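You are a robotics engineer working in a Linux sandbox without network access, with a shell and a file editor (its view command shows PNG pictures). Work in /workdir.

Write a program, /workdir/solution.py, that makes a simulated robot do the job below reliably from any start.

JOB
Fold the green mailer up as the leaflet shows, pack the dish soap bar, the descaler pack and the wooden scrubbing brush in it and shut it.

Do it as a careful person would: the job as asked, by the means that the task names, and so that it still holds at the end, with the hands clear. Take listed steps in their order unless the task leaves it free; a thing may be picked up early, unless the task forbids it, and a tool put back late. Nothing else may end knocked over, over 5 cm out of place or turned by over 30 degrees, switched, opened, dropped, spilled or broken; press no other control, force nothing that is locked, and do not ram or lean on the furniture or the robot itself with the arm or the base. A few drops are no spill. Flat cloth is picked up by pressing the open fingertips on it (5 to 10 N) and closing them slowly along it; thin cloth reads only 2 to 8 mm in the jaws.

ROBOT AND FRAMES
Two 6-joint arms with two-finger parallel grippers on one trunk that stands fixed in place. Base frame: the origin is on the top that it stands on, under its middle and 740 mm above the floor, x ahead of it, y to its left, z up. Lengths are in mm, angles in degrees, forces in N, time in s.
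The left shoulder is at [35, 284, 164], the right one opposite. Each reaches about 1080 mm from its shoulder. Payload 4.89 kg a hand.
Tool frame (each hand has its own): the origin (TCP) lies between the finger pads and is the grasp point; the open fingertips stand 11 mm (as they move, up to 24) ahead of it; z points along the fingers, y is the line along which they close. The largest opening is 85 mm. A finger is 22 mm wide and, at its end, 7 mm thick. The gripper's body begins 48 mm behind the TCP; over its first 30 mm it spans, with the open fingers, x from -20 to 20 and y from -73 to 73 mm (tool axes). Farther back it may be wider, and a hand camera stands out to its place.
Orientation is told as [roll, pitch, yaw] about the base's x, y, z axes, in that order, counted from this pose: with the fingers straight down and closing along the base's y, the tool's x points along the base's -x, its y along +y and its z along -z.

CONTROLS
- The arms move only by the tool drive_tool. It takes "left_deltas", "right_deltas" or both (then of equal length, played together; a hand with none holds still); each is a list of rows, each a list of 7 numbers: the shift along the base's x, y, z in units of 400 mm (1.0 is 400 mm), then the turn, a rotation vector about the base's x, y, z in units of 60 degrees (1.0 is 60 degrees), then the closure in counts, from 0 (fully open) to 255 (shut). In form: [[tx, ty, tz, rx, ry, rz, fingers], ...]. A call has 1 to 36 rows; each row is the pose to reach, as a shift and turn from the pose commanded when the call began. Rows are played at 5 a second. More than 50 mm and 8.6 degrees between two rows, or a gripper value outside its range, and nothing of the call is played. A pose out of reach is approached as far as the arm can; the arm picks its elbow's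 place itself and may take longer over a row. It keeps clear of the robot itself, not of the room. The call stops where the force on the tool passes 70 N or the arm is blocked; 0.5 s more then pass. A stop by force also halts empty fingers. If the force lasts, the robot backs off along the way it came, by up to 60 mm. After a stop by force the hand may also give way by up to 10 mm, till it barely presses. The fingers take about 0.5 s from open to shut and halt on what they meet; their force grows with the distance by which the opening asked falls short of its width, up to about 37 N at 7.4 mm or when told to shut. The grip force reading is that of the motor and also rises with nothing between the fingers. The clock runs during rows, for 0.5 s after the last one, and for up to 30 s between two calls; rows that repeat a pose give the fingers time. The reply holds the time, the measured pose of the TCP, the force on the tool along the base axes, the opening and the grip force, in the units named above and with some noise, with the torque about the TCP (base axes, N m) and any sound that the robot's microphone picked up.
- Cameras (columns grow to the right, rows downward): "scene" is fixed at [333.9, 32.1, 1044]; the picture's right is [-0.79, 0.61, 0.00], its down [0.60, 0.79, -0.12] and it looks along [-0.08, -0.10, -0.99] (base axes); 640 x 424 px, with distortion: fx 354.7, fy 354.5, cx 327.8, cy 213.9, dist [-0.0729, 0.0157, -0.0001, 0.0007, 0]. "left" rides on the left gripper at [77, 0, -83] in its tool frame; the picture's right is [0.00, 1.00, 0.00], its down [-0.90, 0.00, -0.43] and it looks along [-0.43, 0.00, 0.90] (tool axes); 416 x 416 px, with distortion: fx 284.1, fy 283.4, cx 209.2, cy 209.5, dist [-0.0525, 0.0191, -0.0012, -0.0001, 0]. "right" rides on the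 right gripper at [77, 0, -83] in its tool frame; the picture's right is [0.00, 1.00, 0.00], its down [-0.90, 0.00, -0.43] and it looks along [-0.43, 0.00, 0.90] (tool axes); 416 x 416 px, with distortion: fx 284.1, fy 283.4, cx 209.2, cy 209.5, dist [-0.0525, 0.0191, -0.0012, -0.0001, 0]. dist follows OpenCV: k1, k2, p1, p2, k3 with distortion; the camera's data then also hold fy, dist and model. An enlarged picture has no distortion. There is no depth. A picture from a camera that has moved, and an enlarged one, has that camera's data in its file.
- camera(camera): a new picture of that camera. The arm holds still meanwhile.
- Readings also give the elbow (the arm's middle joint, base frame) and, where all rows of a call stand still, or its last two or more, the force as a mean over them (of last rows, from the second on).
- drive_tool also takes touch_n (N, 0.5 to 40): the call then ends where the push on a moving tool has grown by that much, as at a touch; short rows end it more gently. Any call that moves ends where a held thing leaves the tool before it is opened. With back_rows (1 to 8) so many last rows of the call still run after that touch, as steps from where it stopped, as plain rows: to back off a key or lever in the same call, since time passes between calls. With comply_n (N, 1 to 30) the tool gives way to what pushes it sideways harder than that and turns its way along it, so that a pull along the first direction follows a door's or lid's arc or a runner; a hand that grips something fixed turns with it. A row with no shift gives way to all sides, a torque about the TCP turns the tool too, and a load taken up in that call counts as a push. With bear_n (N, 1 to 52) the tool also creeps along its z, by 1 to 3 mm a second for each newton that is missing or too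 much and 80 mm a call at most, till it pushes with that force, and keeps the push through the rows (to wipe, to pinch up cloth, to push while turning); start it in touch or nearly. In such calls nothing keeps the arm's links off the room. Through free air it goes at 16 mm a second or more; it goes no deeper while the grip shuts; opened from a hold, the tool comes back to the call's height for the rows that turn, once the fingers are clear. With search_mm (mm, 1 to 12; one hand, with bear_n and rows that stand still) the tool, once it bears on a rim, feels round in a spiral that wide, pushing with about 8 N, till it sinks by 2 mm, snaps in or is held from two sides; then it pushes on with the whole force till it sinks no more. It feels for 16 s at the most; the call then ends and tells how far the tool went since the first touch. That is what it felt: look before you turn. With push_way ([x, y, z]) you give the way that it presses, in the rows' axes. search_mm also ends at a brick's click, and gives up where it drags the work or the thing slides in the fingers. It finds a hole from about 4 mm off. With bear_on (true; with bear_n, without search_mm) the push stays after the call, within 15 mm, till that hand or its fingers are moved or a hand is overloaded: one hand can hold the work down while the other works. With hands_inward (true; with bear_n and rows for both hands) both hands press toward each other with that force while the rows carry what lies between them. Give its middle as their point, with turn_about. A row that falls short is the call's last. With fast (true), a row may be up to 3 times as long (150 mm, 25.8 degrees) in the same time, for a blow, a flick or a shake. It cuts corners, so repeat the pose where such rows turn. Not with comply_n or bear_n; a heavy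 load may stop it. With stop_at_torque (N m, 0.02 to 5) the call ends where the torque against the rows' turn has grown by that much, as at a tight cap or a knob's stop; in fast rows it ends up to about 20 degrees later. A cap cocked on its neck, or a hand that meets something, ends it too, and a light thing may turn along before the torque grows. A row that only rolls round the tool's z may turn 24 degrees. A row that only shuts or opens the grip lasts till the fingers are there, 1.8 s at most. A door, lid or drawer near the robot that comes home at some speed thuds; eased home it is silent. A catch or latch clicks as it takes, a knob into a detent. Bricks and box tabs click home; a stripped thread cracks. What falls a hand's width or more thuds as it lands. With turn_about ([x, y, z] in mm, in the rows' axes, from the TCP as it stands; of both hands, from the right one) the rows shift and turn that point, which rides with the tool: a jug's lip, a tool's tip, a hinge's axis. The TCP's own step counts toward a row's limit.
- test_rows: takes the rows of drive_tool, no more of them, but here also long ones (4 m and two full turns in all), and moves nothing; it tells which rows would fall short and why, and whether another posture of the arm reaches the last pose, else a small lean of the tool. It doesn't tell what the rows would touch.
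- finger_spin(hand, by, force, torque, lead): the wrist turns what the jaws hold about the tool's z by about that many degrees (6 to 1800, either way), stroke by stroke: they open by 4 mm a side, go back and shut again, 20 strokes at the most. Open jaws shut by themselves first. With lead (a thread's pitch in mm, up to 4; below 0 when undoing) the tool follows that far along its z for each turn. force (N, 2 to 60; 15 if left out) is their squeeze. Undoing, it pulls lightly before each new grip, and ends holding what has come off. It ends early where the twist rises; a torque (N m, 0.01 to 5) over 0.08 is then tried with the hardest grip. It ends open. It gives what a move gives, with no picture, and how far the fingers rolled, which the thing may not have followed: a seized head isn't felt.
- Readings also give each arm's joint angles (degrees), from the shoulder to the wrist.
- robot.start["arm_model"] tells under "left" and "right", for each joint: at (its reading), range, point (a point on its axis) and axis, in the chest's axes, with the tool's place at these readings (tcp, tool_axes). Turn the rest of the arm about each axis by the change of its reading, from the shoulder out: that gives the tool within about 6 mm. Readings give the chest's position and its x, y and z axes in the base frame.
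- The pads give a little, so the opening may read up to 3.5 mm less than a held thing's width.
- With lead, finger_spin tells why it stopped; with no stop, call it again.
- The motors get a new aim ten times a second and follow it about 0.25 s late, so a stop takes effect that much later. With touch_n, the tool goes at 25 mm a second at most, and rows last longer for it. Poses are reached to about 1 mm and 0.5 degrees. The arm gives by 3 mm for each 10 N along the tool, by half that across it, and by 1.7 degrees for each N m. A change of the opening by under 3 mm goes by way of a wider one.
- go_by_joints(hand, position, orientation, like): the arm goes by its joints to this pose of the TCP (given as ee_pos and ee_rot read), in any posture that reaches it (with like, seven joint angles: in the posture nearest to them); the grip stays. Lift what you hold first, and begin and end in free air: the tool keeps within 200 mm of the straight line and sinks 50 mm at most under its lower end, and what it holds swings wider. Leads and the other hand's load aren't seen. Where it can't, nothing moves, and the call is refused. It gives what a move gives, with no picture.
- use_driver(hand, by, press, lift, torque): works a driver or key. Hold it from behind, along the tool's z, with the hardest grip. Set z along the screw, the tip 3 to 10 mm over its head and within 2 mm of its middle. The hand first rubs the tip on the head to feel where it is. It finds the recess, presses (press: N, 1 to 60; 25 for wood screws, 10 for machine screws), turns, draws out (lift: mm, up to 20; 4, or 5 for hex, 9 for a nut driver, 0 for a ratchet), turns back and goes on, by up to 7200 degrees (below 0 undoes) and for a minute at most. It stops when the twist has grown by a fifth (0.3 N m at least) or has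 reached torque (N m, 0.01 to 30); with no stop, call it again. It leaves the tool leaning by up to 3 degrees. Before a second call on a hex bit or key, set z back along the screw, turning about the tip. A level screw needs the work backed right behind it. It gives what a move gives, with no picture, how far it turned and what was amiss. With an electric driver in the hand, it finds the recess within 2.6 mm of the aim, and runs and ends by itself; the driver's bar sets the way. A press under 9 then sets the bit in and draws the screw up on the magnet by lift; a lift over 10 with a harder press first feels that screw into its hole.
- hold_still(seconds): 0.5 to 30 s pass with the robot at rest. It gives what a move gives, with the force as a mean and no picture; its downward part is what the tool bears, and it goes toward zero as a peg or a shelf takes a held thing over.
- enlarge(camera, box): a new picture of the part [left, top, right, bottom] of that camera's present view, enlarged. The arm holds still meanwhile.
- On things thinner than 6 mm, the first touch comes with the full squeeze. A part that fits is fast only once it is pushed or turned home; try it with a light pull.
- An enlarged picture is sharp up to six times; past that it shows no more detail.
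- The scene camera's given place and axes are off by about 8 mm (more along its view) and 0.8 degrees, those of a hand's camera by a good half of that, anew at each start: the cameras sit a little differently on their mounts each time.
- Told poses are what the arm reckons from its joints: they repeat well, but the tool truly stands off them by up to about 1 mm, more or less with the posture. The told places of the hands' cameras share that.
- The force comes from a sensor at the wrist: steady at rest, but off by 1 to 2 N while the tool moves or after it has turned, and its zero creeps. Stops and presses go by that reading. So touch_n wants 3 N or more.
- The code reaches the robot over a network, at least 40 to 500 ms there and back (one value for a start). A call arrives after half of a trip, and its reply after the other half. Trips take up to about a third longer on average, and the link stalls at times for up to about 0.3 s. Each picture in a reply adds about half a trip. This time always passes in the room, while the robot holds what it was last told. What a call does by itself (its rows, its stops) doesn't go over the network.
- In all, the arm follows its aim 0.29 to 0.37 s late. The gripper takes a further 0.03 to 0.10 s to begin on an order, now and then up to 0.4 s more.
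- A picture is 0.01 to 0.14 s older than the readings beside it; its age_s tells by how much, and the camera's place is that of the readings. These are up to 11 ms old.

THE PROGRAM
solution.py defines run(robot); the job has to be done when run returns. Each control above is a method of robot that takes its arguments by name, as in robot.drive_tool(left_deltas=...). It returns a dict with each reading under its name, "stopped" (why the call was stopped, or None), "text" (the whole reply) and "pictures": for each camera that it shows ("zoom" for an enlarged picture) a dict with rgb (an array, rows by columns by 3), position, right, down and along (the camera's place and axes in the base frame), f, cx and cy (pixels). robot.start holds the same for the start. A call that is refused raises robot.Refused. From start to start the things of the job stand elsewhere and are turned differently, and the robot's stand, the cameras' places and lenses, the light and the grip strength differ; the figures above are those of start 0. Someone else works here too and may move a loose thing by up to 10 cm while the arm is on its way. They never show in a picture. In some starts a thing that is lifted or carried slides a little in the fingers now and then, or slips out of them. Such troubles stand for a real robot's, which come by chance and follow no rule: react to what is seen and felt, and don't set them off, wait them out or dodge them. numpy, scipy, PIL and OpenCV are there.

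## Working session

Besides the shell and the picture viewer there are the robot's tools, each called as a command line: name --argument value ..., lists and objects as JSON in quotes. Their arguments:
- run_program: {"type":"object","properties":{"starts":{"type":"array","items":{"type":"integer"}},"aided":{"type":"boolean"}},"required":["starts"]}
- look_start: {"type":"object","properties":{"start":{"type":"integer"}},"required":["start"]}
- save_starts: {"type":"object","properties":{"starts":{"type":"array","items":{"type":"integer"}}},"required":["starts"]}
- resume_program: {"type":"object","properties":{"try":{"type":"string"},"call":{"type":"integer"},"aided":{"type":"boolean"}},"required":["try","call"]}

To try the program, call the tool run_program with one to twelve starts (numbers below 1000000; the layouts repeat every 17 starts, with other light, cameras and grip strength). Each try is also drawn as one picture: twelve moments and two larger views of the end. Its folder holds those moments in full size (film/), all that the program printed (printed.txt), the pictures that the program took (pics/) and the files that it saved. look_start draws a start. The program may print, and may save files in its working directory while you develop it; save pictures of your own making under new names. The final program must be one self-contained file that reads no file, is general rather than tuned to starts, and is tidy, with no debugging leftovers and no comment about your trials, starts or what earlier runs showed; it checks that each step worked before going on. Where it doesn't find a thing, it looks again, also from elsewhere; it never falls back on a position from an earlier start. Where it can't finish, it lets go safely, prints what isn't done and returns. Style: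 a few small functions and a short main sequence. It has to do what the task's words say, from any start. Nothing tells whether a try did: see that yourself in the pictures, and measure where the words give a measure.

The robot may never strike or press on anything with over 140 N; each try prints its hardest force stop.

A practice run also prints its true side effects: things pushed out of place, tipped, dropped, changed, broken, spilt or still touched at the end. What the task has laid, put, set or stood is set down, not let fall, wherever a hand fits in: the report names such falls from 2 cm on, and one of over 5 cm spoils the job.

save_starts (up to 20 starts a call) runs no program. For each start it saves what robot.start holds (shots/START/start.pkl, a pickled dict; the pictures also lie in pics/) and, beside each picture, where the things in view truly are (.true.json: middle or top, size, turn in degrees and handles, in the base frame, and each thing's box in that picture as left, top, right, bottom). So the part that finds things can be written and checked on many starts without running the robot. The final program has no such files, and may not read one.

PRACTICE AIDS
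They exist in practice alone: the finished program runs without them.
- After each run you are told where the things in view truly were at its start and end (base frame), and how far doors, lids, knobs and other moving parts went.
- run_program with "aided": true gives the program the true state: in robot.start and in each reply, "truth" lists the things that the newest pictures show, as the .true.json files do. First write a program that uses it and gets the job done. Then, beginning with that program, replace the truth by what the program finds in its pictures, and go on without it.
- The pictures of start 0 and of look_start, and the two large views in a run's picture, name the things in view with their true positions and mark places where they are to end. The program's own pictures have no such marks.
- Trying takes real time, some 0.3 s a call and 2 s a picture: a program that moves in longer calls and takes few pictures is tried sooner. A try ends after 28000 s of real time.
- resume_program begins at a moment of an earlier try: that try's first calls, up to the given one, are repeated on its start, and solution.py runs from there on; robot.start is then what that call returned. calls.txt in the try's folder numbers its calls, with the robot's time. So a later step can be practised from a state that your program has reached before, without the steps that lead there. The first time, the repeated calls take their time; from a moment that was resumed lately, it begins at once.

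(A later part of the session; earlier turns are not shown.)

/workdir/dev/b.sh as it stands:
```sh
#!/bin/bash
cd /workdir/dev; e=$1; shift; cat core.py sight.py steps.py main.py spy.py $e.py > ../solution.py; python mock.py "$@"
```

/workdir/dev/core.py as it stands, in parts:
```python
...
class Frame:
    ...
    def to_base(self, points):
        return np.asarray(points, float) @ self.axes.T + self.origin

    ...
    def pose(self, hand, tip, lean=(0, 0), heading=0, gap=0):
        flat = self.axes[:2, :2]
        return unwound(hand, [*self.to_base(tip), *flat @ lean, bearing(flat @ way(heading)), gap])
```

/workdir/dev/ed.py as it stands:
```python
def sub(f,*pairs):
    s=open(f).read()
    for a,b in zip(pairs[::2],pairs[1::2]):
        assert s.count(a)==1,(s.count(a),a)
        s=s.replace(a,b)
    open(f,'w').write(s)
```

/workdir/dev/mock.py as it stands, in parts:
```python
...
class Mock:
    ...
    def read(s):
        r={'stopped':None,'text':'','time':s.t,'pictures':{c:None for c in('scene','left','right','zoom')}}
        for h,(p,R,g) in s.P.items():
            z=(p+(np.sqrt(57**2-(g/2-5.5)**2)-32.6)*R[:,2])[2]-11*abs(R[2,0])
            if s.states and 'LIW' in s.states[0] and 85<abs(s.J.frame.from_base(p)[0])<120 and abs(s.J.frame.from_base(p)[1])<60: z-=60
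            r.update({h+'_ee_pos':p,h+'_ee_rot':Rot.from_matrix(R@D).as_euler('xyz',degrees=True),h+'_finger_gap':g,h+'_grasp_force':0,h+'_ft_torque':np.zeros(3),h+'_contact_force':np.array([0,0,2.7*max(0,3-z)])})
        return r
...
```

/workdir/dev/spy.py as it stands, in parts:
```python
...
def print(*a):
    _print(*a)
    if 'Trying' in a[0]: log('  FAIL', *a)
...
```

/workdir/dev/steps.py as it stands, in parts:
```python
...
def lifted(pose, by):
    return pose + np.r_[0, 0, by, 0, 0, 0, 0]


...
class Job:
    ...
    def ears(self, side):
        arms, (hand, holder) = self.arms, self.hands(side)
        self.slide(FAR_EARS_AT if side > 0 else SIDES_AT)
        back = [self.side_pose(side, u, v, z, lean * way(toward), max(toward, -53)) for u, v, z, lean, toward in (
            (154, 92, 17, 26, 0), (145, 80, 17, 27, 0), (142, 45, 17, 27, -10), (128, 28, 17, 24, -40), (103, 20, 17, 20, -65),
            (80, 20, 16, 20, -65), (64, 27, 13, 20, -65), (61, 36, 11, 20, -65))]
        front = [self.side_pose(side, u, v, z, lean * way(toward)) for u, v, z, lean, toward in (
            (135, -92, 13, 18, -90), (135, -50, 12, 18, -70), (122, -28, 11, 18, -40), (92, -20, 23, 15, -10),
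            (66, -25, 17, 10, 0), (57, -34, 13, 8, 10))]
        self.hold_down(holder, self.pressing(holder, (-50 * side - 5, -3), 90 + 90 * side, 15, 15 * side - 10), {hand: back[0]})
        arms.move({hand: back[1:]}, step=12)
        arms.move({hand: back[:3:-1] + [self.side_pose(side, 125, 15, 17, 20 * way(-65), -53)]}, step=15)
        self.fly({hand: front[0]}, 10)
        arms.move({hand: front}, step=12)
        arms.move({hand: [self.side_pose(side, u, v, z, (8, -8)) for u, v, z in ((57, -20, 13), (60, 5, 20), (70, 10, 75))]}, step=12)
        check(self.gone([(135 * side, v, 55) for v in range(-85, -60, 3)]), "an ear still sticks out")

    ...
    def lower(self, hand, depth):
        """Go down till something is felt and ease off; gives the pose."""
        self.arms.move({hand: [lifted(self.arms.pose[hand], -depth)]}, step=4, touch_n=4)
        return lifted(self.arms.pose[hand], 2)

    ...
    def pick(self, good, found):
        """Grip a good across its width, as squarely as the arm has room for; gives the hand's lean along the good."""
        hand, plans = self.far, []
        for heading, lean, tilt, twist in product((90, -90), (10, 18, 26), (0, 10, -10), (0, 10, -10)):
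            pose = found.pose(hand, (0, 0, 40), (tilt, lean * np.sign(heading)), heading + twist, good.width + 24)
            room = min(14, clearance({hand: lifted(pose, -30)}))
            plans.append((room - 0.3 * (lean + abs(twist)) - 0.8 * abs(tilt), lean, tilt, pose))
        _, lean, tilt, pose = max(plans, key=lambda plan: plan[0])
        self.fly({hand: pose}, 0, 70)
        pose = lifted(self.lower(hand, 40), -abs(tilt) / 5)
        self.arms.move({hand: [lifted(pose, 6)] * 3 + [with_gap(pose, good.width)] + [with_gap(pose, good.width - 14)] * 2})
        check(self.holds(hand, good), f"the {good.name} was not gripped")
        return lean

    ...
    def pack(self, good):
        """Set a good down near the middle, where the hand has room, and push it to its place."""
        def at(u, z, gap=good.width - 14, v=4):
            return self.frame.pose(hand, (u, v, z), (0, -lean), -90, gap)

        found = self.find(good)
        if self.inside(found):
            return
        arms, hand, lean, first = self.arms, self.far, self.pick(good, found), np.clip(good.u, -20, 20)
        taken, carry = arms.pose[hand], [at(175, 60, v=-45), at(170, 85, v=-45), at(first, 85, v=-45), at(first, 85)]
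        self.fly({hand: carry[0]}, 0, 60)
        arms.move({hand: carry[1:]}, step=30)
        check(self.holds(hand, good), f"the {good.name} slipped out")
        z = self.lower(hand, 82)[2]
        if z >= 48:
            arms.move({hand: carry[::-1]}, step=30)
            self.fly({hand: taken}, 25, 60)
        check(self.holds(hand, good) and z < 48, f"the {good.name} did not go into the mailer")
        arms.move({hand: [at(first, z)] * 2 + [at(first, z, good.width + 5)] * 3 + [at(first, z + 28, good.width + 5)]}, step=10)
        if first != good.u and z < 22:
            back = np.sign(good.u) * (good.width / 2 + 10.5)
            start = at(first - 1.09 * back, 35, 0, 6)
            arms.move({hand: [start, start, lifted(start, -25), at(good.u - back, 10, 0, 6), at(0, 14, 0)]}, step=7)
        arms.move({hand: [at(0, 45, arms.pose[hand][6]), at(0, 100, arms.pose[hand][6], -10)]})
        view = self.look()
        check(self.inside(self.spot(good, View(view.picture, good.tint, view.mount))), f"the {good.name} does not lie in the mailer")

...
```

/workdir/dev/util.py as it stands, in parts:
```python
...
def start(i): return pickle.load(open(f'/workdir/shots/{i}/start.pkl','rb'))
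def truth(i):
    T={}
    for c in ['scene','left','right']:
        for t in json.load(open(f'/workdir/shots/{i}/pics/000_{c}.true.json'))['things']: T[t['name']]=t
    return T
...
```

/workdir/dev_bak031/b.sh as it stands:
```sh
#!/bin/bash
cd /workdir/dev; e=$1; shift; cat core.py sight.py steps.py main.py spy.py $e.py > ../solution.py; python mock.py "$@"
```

```bash
cd /workdir/dev; python - <<'E'
from ed import sub
sub('steps.py','(135, -92, 13, 18, -90)','(135, -90, 13, 6, -90)',
'pose = lifted(self.lower(hand, 40), -abs(tilt) / 5)','pose = lifted(self.lower(hand, 40), 6 - 0.18 * lean - 0.35 * abs(tilt))',
'[lifted(pose, 6)] * 3','[lifted(pose, 4 + 0.2 * abs(tilt))] * 3',
'[at(first, z, good.width + 5)] * 3 + [at(first, z + 28, good.width + 5)]','[at(first, z, good.width + 4)] * 3 + [at(first, z + 24, good.width + 4)]',
'if first != good.u and z < 22:','if first != good.u and z < 24:')
E
./b.sh f1 2 3 | cut -c1-200 | grep -vE "^   .*(side_wall|hold_front)"; python t7.py 2 | sed "s/'//g"
cat > t8.py <<'E'
import sys,io,contextlib; a,b=map(int,sys.argv[1:3]); sys.argv=['x']
import mock, util, numpy as np
S=mock.S
import cv2
def layout(k):
    r=np.random.default_rng(k); B=k%4==3
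    while 1:
        c=[r.uniform(0,170),r.uniform(100,260),2] if B else [r.uniform(90,320),r.uniform(-260,-90),2]
        yaw=r.uniform(52,130)-180*B; F=S['Frame'](c,yaw+90,1)
        O=np.float32(F.to_base([(u,v,0) for u,v in S['HALF_BLANK']]+[(-u,v,0) for u,v in S['HALF_BLANK'][::-1]])[:,:2])
        if all(cv2.pointPolygonTest(O,p,True)<-d for p,d in (((60.,420.),65),((60.,-420.),65))): break
    G=S['Frame']((r.uniform(140,300),r.uniform(130,285)*(-1 if B else 1)),r.uniform(0,360),1)
    T=util.truth(2 if B else 0); T['green mailer'].update(centre=c,yaw=yaw)
    for n,u in (('dish soap bar',-72),('wooden scrubbing brush',0),('descaler pack',72)): T[n].update(centre=list(G.to_base((u,0,18))),yaw=G.v_heading)
    st=util.start(2 if B else 0); st['truth']=list(T.values())
    return st,f"{k} m({c[0]:.0f},{c[1]:.0f},{yaw:.0f}) b({G.origin[0]:.0f},{G.origin[1]:.0f},{G.v_heading:.0f}) mast{-cv2.pointPolygonTest(O,(0.,0.),True):.0f}"
for k in range(a,b):
    st,d=layout(k); o=io.StringIO(); W={}
    with contextlib.redirect_stdout(o):
        m=mock.Mock(st); S['dev'](m,0,1); W.update(m.worst)
        m=mock.Mock(st); S['dev'](m,10,12,at=S['LID_AT']); W.update(m.worst)
    H={k.split(':')[0]+'<'+k.split('<')[-1].split(':')[0]+' '+a:v for k,h in m.hits.items() for a,v in h.items() if v<2 and 'floor' not in a}
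    W={'<'.join(x.split(':')[0] for x in k.split('<')[:2]):v for k,v in W.items() if v[0]<3}
    if W or H or o.getvalue(): print(d,o.getvalue().split('\n')[-2:][0],W,H)
E
nproc; for i in 0 1 2 3; do (OMP_NUM_THREADS=1 timeout 550 python t8.py $((i*20)) $((i*20+20)) > /tmp/scan$i.txt 2>&1 &) ; done; sleep 5; while pgrep -f t8.py >/dev/null; do sleep 3; done; cat /tmp/scan?.txt | sed "s/'//g" | cut -c1-260
```

```text
2 t=657 {'hold_down:511<ears:640': (3, 'right mast'), 'ears:641': (8, 'right mast')}
   hold_down:511<ears:640 l:wrist/TF-14
   ears:641 r:sbox/RLW1 l:sbox/LLW1
   ears:644 l:wrist/TF3
   fly:432<hold_down:509<ears:640 l:root/L4
   lower:987<pack:801 r:pad/floor2
   pack:806 r:pad/floor2
   pack:810 r:pad/floor3
3 t=661 {'hold_down:511<ears:640': (3, 'left mast'), 'ears:641': (8, 'left mast')}
   hold_down:511<ears:640 r:wrist/TF-14
   ears:641 l:sbox/RLW1 r:sbox/LLW1
   ears:644 r:wrist/TF3
   fly:432<hold_down:509<ears:640 r:root/L4
2 [(fly<view<find_blank, (8, l, fing, 531, 134, 227)), (blank bring, (20,)), (ears<persist<logged, (6, l, cam, 481, 173, 126)), (fly<ears<persist, (10, l, cam, 481, 173, 136)), (fly<pack<persist, (9, r, cam, 406, -73, 134)), (pack<persist<logged, (22, r, cam, 405, -68, 159))]
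2
0 m(94,-122,123) b(237,243,196) mast-47  {fly<view: (-13, arms)} {}
2 m(111,-158,109) b(170,139,99) mast-1  {fly<bring: (-99, right noik)} {}
11 m(5,124,-56) b(151,-150,341) mast-47  {} {fly<find r:heel/TF: 0, fly<find r:link/TF: 0, fly<pack r:heel/TF: 0, fly<pack r:link/TF: 0}
13 m(289,-115,115) b(182,142,341) mast86  {} {fly<find l:pad/TF: 0, fly<find l:knuckle/TF: 0, fly<pack l:pad/TF: 1, fly<pack l:knuckle/TF: 0, fly<pack l:sbox/TF: 0, fly<pack l:link/RLW: 0, fly<pack l:heel/RLW: 1, fly<pack l:link/L: 0}
18 m(182,-138,74) b(153,280,203) mast-17  {fly<pick: (-54, left self), lower<pick: (-43, left self), pick<pack: (-45, left self), fly<pack: (-37, left self)} {}
20 m(113,-92,106) b(212,229,97) mast-29  {fly<bring: (-99, right noik)} {}
29 m(145,-126,100) b(297,263,227) mast14  {fly<view: (-13, arms)} {}
55 m(167,159,-94) b(224,-139,9) mast54  {} {lower<pack r:heel/ROW: 0, lower<pack r:heel/RBE: 0, lower<pack r:link/ROW: 0, lower<pack r:link/RBE: 0, lower<pack r:link/RWT: 0, pick<pack r:heel/ROW: 0, pick<pack r:heel/RWT: 1, pick<pack r:link/RWT: 0, pick<pack r
57 m(189,-137,75) b(194,159,174) mast-12  {} {fly<pack l:link/RLW: 0}
58 m(161,-110,71) b(173,261,51) mast-54  {fly<pick: (1, left self), lower<pick: (-7, left self), pick<pack: (-5, left self)} {}
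64 m(307,-171,57) b(191,263,30) mast58  {fly<pick: (-20, left self), lower<pick: (-13, left self), pick<pack: (-14, left self), fly<pack: (-5, left self)} {}
```

```bash
cd /workdir/dev; cat > t9.py <<'E'
import sys; K=list(map(int,sys.argv[1:])); sys.argv=['x','0','0']
exec(open('/workdir/dev/t8.py').read())
ap=lambda a,b:(S['cdist'](a[:,:3],b[:,:3])-a[:,3:]-b[:,3])
names=['root']*22+['fore']*10+['w1']*6+['w2']*6+['body']*6+['cam']*6+['fing']*16
sp=S['Arms'].spread
def spread(s,paths,step):
    rows=sp(s,paths,step); f=sys._getframe(2); o=[]
    for k in range(len(next(iter(rows.values())))):
        P={**s.pose,**{h:rows[h][k] for h in rows}}; B=[np.vstack(S['arm_balls'](h,P[h])[:3]) for h in P]; d=ap(*B); a,b=np.unravel_index(d.argmin(),d.shape)
        o.append((round(d.min()),k+1,names[a]+'/'+names[b]))
    if min(o)[0]<10: print(f.f_code.co_name,f.f_back.f_code.co_name,min(o),{h:np.int32(p) for h,p in s.pose.items()})
    return rows
S['Arms'].spread=spread
for k in K:
    st,d=layout(k); print(d); m=mock.Mock(st); S['dev'](m,0,1); print(m.worst)
for i in range(17):
    t=util.truth(i)['green mailer']; F=S['Frame'](t['centre'],t['yaw']+90,1)
    O=np.float32(F.to_base([(u,v,0) for u,v in S['HALF_BLANK']]+[(-u,v,0) for u,v in S['HALF_BLANK'][::-1]])[:,:2]); print(int(-cv2.pointPolygonTest(O,(0.,0.),True)),end=' ')
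E
python t9.py 29 0 2
```

```text
29 m(145,-126,100) b(297,263,227) mast14
fly view (-13, 3, 'w2/cam') {'left': array([ 328, -263,   24,    0,    0,   80,   50], dtype=int32), 'right': array([ 430, -320,  260,    0,    0,  180,   50], dtype=int32)}
{'fly:432<view:454<look:486': (-13, 'arms')}
0 m(94,-122,123) b(237,243,196) mast-47
fly view (-13, 3, 'w2/cam') {'left': array([ 328, -263,   24,    0,    0,   80,   50], dtype=int32), 'right': array([ 430, -320,  260,    0,    0,  180,   50], dtype=int32)}
{'fly:432<view:454<look:486': (-13, 'arms')}
2 m(111,-158,109) b(170,139,99) mast-1
{'fly:432<bring:568': (-99, 'right noik')}
93 46 34 148 -27 141 22 148 75 9 118 28 -17 0 55 49 7 
```

```bash
cd /workdir/dev; ls; wc -l core.py sight.py steps.py main.py; cat core.py
```

```text
a.png
all0.png
all1.png
b.png
b.sh
cal.py
cal2.py
core.py
e1.py
e10.py
e11.py
e12.py
e13.py
e14.py
e14b.py
e15.py
e16.py
e17.py
e2.py
e3.py
e4.py
e5.py
e6.py
e7.py
e8.py
e9.py
ed.py
f1.py
f2.py
f3.py
f4.py
f5.py
geo.py
kin.py
leaf.png
leaf0.png
lib0.py
m0.pkl
m1.pkl
m2.pkl
main.py
mock.py
sh.py
sight.py
spy.py
st.py
st2.py
st3.py
st4.py
st5.py
steps.py
steps_old.py
t1.py
t2.py
t3.py
t4.py
t5.py
t6.py
t7.py
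t8.py
t9.py
tops.png
util.py
v1.py
  246 core.py
   95 sight.py
  535 steps.py
   36 main.py
  912 total
import re
from collections import namedtuple
from contextlib import suppress
from itertools import chain, product

import cv2
import numpy as np
from scipy.ndimage import map_coordinates
from scipy.optimize import least_squares
from scipy.spatial.distance import cdist
from scipy.spatial.transform import Rotation

HANDS = ("left", "right")
SHOULDER = {"left": np.array([60.0, 420.0, 164.0]), "right": np.array([60.0, -420.0, 164.0])}
SIDE = {"left": 1, "right": -1}
X, Y, Z = np.eye(3)
MAST = np.array([[0, 0, z, 22] for z in range(0, 900, 30)] + [[x, 0, z, 32] for x in (-50, -10, 30) for z in (30, 70)])


class Failed(Exception):
    """A step did not work."""


def check(condition, trouble):
    if not condition:
        raise Failed(trouble)


def turn(axis, degrees):
    return Rotation.from_rotvec(np.radians(degrees) * np.asarray(axis, float)).as_matrix()


def way(degrees):
    return np.array([np.cos(np.radians(degrees)), np.sin(np.radians(degrees))])


def bearing(vector):
    return np.degrees(np.arctan2(vector[1], vector[0]))


def wrap(degrees, period=360):
    return (degrees + period / 2) % period - period / 2


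# A hand's pose is [x, y, z, lean_x, lean_y, heading, gap]: the point between the fingertips, the
# degrees that the wrist leans toward x and y, the direction of the camera's side, and the opening.

def tool_frame(pose):
    """The TCP and the tool's axes for a pose."""
    axes = turn([-pose[4], pose[3], 0], 1) @ turn(Z, pose[5]) @ np.diag([1.0, -1, -1])
    tip_ahead = np.sqrt(57 ** 2 - (max(pose[6], 0) / 2 - 5.5) ** 2) - 32.6
    return pose[:3] - tip_ahead * axes[:, 2], axes


def arm_swing(hand, pose):
    """The direction in which the arm points for a pose."""
    tcp, axes = tool_frame(pose)
    reach = (tcp - 242 * axes[:, 2] - SHOULDER[hand])[:2]
    return bearing(reach) + SIDE[hand] * np.degrees(np.arcsin(134 / max(np.hypot(*reach), 134)))


def unwound(hand, pose):
    """The same pose with its heading counted from the wrist's stop, so that no turn passes the stop."""
    pose = np.array(pose, float)
    stop = arm_swing(hand, pose)
    pose[5] = stop + (pose[5] - stop) % 360
    return pose


def arm_balls(hand, pose):
    """Balls [x, y, z, radius] that cover the arm's root, forearm and hand, and the wrist's room in degrees."""
    tcp, axes = tool_frame(pose)
    base, z = SHOULDER[hand], axes[:, 2]
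    wrist = tcp - 242 * z
    swing = arm_swing(hand, pose)
    out, side = np.append(way(swing), 0), np.append(way(swing - 90 * SIDE[hand]), 0)
    link = np.cross(side, z) * SIDE[hand]
    link /= np.linalg.norm(link)
    span = wrist - 100 * link - 134 * side - base
    length = np.linalg.norm(span)
    rise = np.arctan2(span[2], span @ out) + np.arccos(np.clip((425 ** 2 + length ** 2 - 392 ** 2) / (850 * length), -1, 1))
    elbow = base + 425 * (out * np.cos(rise) + Z * np.sin(rise))

    def rod(a, b, radius, count=6):
        return np.c_[np.linspace(a, b, count), np.full(count, radius)]

    def tool(x, y, behind):
        return tcp + axes @ [x, y, -behind]

    root = [rod(base - 110 * Z, base + 20 * Z, 72), rod(base + 38 * side, base + 158 * side, 72),
            rod(base + 138 * side, elbow + 138 * side, 52, 10)]
    fingers = [rod(tool(0, s * (pose[6] / 2 + 15), 28), tool(0, s * y, behind), 13, 4)
               for s in (-1, 1) for y, behind in ((pose[6] / 2, -12), (58, 70))]
    end = [rod(base + span - 13 * side, wrist - 100 * link, 45), rod(wrist - 100 * link, wrist + 10 * link, 42),
           rod(wrist - 20 * z, tool(0, 0, 95), 40), rod(tool(-38, 0, 100), tool(80, 0, 98), 22), *fingers]
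    room = 175 - np.degrees(np.arccos(np.clip(-link @ axes[:, 0], -1, 1)))
    return np.vstack(root), rod(elbow, base + span, 40, 10), np.vstack(end), min(3 * room, length - 150, 810 - length)


def clearance(poses):
    """Roughly the least room in mm between the arms, their own roots and the mast at these poses."""
    def apart(a, b):
        return (cdist(a[:, :3], b[:, :3]) - a[:, 3:] - b[:, 3]).min()

    rooms, arms = [], []
    for hand, pose in poses.items():
        root, forearm, end, room = arm_balls(hand, pose)
        rooms += [room, apart(root, end) - 10, apart(np.vstack([forearm, end]), MAST)]
        arms.append(np.vstack([root, forearm + [0, 0, 0, 18], end]))
    return min(rooms + [apart(*arms)] if len(arms) == 2 else rooms)


def detour(starts, ends):
    """A list of poses for both hands, from the starts to the ends, that keeps the arms clear of the robot."""
    def stops(hand):
        plain = [(starts[hand] + ends[hand]) / 2, starts[hand], ends[hand]]
        places = [(x, SIDE[hand] * y) for x, y in ((200, 120), (290, 170), (370, 260), (430, 370), (300, 0), (420, 80))]
        return plain + [np.r_[place, plain[0][2] + 20, 0, 0, plain[0][5:]] for place in places] if hand in moving else plain[:1]

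    def length(a, b):
        return [np.linalg.norm((b[hand] - a[hand]) * [1, 1, 1, 5, 5, 2, 0]) for hand in HANDS]

    def free(a, b):
        shares = np.linspace(0, 1, int(max(length(a, b)) / 25) + 2)
        return all(clearance({hand: a[hand] + s * (b[hand] - a[hand]) for hand in HANDS}) >= room for s in dice.permutation(shares))

    def near(poses):
        return {hand: pose + (hand in moving) * dice.uniform([-99, -99, 0, -25, -25, -30, 0], [99, 99, 60, 25, 25, 30, 0])
                for hand, pose in poses.items()}

    moving, dice = [hand for hand in HANDS if not np.array_equal(starts[hand], ends[hand])], np.random.default_rng(0)
    vias = [dict(zip(HANDS, pair)) for pair in product(*map(stops, HANDS))]
    vias.sort(key=lambda via: np.linalg.norm(length(starts, via)) + np.linalg.norm(length(via, ends)))
    for room in (20, 8, 0):
        room, trees = min(room, clearance(starts) - 3, clearance(ends) - 3), ([[starts]], [[ends]])
        for via in chain(vias, (near(tree[dice.integers(len(tree))][-1]) for tree in trees * 150)):
            links = [next((path + [via] for path in tree[:1] + tree[1:][-6:] if free(path[-1], via)), None) for tree in trees]
            if all(links):
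                return links[0] + links[1][-2::-1]
            for tree, link in zip(trees, links):
                tree += [link] if link else []
    raise Failed("the hands have no clear way to their places")


class Arms:
    """Moves both hands through lists of poses and keeps the latest readings."""

    def __init__(self, robot):
        self.robot, self.reading = robot, robot.start
        self.pose, self.aim, self.clicks = {}, {}, 0
        for hand in HANDS:
            self.adopt(hand, min(85.0, self.gap(hand)))

    def gap(self, hand):
        return self.reading[hand + "_finger_gap"]

    def force(self, hand):
        return np.array(self.reading[hand + "_contact_force"], float)

    def measured(self, hand):
        axes = Rotation.from_euler("xyz", self.reading[hand + "_ee_rot"], degrees=True).as_matrix()
        return np.array(self.reading[hand + "_ee_pos"], float), axes @ np.diag([-1.0, 1, -1])

    def adopt(self, hand, gap):
        """Take the measured pose as the commanded one."""
        tcp, axes = self.aim[hand] = self.measured(hand)
        up = -axes[:, 2]
        lean = way(bearing(up)) * np.degrees(np.arccos(np.clip(up[2], -1, 1)))
        heading = bearing(turn([lean[1], -lean[0], 0], 1) @ axes[:, 0])
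        pose = np.array([0, 0, 0, *lean, heading, gap])
        pose[:3] = tcp - tool_frame(pose)[0]
        self.pose[hand] = unwound(hand, pose)

    def spread(self, paths, step):
        """Cut the paths into rows; the hands pass their n-th poses together."""
        rows = {hand: [self.pose[hand]] for hand in paths}
        for i in range(max(map(len, paths.values()))):
            legs = {hand: path[min(i, len(path) - 1)] - rows[hand][-1] for hand, path in paths.items()}
            for leg in legs.values():
                leg[5] = wrap(leg[5])
            count = max(max(np.linalg.norm(leg[:3]) / step, np.linalg.norm(leg[3:6]) / 7.0) for leg in legs.values())
            count = max(1, int(np.ceil(count - 1e-6)))
            for hand, leg in legs.items():
                rows[hand] += [rows[hand][-1] + leg * (k + 1) / count for k in range(count)]
        return {hand: poses[1:] for hand, poses in rows.items()}

    def row(self, hand, pose):
        (tcp, axes), (tcp0, axes0) = tool_frame(pose), self.aim[hand]
        spin = np.degrees(Rotation.from_matrix(axes @ axes0.T).as_rotvec())
        return [float(x) for x in (*(tcp - tcp0) / 400, *spin / 60, np.clip(255 - 3 * pose[6], 0, 255))]

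    def move(self, paths, step=40, **touch):
        """Follow the paths ({hand: [pose, ...]}) at `step` mm a row, to their ends or to a touch that is asked for."""
        rows, meant = self.spread(paths, step), dict(self.pose)
        for _ in range(12):
            part = {hand: poses[:36] for hand, poses in rows.items()}
            deltas = {hand + "_deltas": [self.row(hand, p) for p in poses] for hand, poses in part.items()}
            self.reading = self.robot.drive_tool(**deltas, **touch)
            self.clicks += self.reading["text"].count("click")
            stop = self.reading["stopped"] or ""
            short = [hand for hand in part if f"{hand} hand out of reach" in self.reading["text"]]
            for hand, poses in part.items():
                self.pose[hand], self.aim[hand] = poses[-1], tool_frame(poses[-1])
            for hand in HANDS if stop else short:
                self.adopt(hand, self.pose[hand][6])
            parted = re.search(r"row (\d+).*left the tool", stop)
            if stop and touch:
                return
            if short or stop and not parted:
                break
            rows = {hand: poses[int(parted[1]) - 1 if parted else 36:] for hand, poses in rows.items()}
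            if parted:  # Card that slides off a finger ends the call and relaxes both hands.
                rows = self.spread({hand: rows.get(hand, [meant[hand]]) for hand in HANDS}, step)
            elif not any(rows.values()):
                return
        raise Failed("a hand was held up on its way")

    def wait(self, seconds):
        self.reading = self.robot.hold_still(seconds=seconds)

    def picture(self, camera):
        return self.robot.camera(camera=camera)["pictures"][camera]


class Frame:
    """A place on the table with axes u and v; `flip` (1 or -1) tells on which side of v the u axis lies."""

    def __init__(self, origin, v_heading, flip):
        self.origin, self.v_heading, self.flip = np.array([*origin[:2], 0.0]), v_heading, flip
        self.axes = np.array([[*way(v_heading - 90 * flip), 0], [*way(v_heading), 0], Z]).T

    def to_base(self, points):
        return np.asarray(points, float) @ self.axes.T + self.origin

    def from_base(self, points):
        return (np.asarray(points, float) - self.origin) @ self.axes

    def toward(self, goal):
        """Frames on the way from this one to the goal."""
        spin = wrap(goal.v_heading - self.v_heading)
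        return [Frame(self.origin + s * (goal.origin - self.origin), self.v_heading + s * spin, self.flip)
                for s in np.linspace(0, 1, int(abs(spin) / 5) + 2)]

    def pose(self, hand, tip, lean=(0, 0), heading=0, gap=0):
        flat = self.axes[:2, :2]
        return unwound(hand, [*self.to_base(tip), *flat @ lean, bearing(flat @ way(heading)), gap])
```

```bash
cd /workdir/dev; cat sight.py
```

```text
# The mailer in its own frame: u along the front wall, v from the floor's middle toward the lid.
CARD, HALF_V, WALL, LID, TUCK = 3.0, 58.75, 62.7, 114.5, 57.0
HALF_BLANK = [(12, -121.5), (95, -121.5), (125, -118), (149.5, -104), (149.5, -62), (168, -56), (229, -53), (229, 53), (168, 56),
              (149.5, 62), (149.5, 104), (125, 118), (110, 135), (125, 151), (141, 173), (141, 210), (87.5, 229), (82.5, 236),
              (82.5, 273), (77, 287), (62, 293), (0, 293)]
GREEN = (-1, 1, 0)
FINGERS_ROW = 0.63


def lay_out(corners, z, side=1):
    """Points and outward normals along an anticlockwise line of corners, mirrored for side -1."""
    edges = []
    for a, b in zip(np.array(corners[:-1], float), corners[1:]):
        length = np.linalg.norm(b - a)
        for point in np.linspace(a, b, int(length / 6) + 2)[1:-1]:
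            edges.append([[*point, z], [(b - a)[1] / length, (a - b)[0] / length, 0]])
    return np.array(edges) * [side, 1, 1]


class View:
    """A picture, reduced to how much each pixel has of one tint (weights of log red, green and blue)."""

    def __init__(self, picture, tint, mount=None):
        self.picture, self.mount = picture, np.zeros(6) if mount is None else mount
        self.image = np.log(cv2.GaussianBlur(np.float32(picture["rgb"]), (0, 0), 0.7) + 6) @ np.float32(tint)
        if mount is not None:
            self.image = self.image[:int(FINGERS_ROW * len(self.image))]

    def pixels(self, points, mount):
        """Where base points show, given the error of the camera's mount (three shifts and three turns)."""
        pic = self.picture
        seen = ((points - pic["position"]) @ np.transpose([pic["right"], pic["down"], pic["along"]]) - mount[:3]) @ turn(mount[3:], 1)
        x, y = np.moveaxis(np.clip(seen[..., :2] / np.maximum(seen[..., 2:], 1), -1.3, 1.3), -1, 0)
        k1, k2, p1, p2, k3 = pic.get("dist", np.zeros(5))
        r = x * x + y * y
        scale = 1 + k1 * r + k2 * r ** 2 + k3 * r ** 3 + 2 * (p1 * y + p2 * x)
        return np.stack([pic.get("fy", pic["f"]) * (y * scale + p1 * r) + pic["cy"], pic["f"] * (x * scale + p2 * r) + pic["cx"]])

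    def at(self, points):
        """The tint at base points; NaN where they are out of sight."""
        return map_coordinates(self.image, self.pixels(points, self.mount), order=1, cval=np.nan)

    def search(self, sides, headings, flip, cell, limits=(-9, 9), taken=()):
        """The frame in which the weakest of these outlines has most tint inside and least outside, and that contrast."""
        grid = np.moveaxis(np.mgrid[-300:650:cell, -600:600:cell], 0, -1)
        plan = np.float32(np.clip(self.at(np.insert(grid, 2, sides[0][0, 0, 2], axis=2)), *limits))
        plan[np.isnan(plan)] = np.nanmedian(plan)
        half, best = int(max(abs(side).max() for side in sides) * 1.42 / cell) + 4, (-np.inf, None)
        free = np.ones(plan.shape, np.uint8)
        for place in taken:
            free[np.linalg.norm(grid - place[:2], axis=2) < 25] = 0
        for heading in headings:
            axes, scores = Frame((0, 0), heading, flip).axes, []
            for side in sides:
                kernel = np.zeros((2 * half + 1,) * 2, np.float32)
                for out in (-2, -1, 1, 2):
                    cells = np.rint((side[:, 0] / cell + out * side[:, 1]) @ axes.T).astype(int) + half
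                    np.add.at(kernel, (cells[:, 0], cells[:, 1]), -np.sign(out) / 2 / len(side))
                scores.append(cv2.filter2D(plan, -1, kernel, borderType=cv2.BORDER_REPLICATE))
            _, score, _, (column, row) = cv2.minMaxLoc(np.min(scores, axis=0), free)
            if score > best[0]:
                best = score, Frame(grid[row, column], heading, flip)
        return best

    def edges(self, frame, outline, span):
        """Which points of the outline show an edge nearby, its pixels, and the mm outward that a pixel stands for."""
        lines = frame.to_base(outline[:, :1] + np.linspace(-span, span, 21)[:, None] * outline[:, 1:])
        tint = self.at(lines)
        inside, outside = tint[:, :3].mean(1, keepdims=True), tint[:, -3:].mean(1, keepdims=True)
        contrast = np.nan_to_num(inside - outside + 0 * tint.sum(1, keepdims=True))
        clear = contrast[:, 0] > max(0.03, 0.4 * np.percentile(contrast, 80))
        share = np.clip((tint - outside)[clear] / contrast[clear] * 2 - 0.5, 0, 1).mean(1)
        first, last = (self.pixels(lines[clear, i], self.mount) for i in (0, -1))
        return outline[clear, 0], first + share * (last - first), 2 * span * (last - first) / ((last - first) ** 2).sum(0)


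def fit(views, outline, frame, calibrate=False):
    """Refine a frame on the edges in the views; `calibrate` also corrects their camera's mount, in place."""
    def moved(x):
        return Frame(frame.origin[:2] + x[:2], frame.v_heading + x[2], frame.flip)

    def misfit(x):
        errors = [((view.pixels(moved(x).to_base(points), mount + calibrate * x[3:]) - pixels) * outward).sum(0)
                  for view, (points, pixels, outward) in zip(views, found)]
        return np.concatenate([*errors, x[:3] / 50, (calibrate * mount + x[3:]) / [2, 2, 2, 0.2, 0.2, 0.2]])

    mount = views[0].mount
    for span in (14, 8, 5) if calibrate else (8, 5):
        found = [view.edges(frame, outline, span) for view in views]
        x = least_squares(misfit, np.zeros(9), loss="soft_l1").x
        frame = moved(x)
        mount += calibrate * x[3:]
    return frame
```

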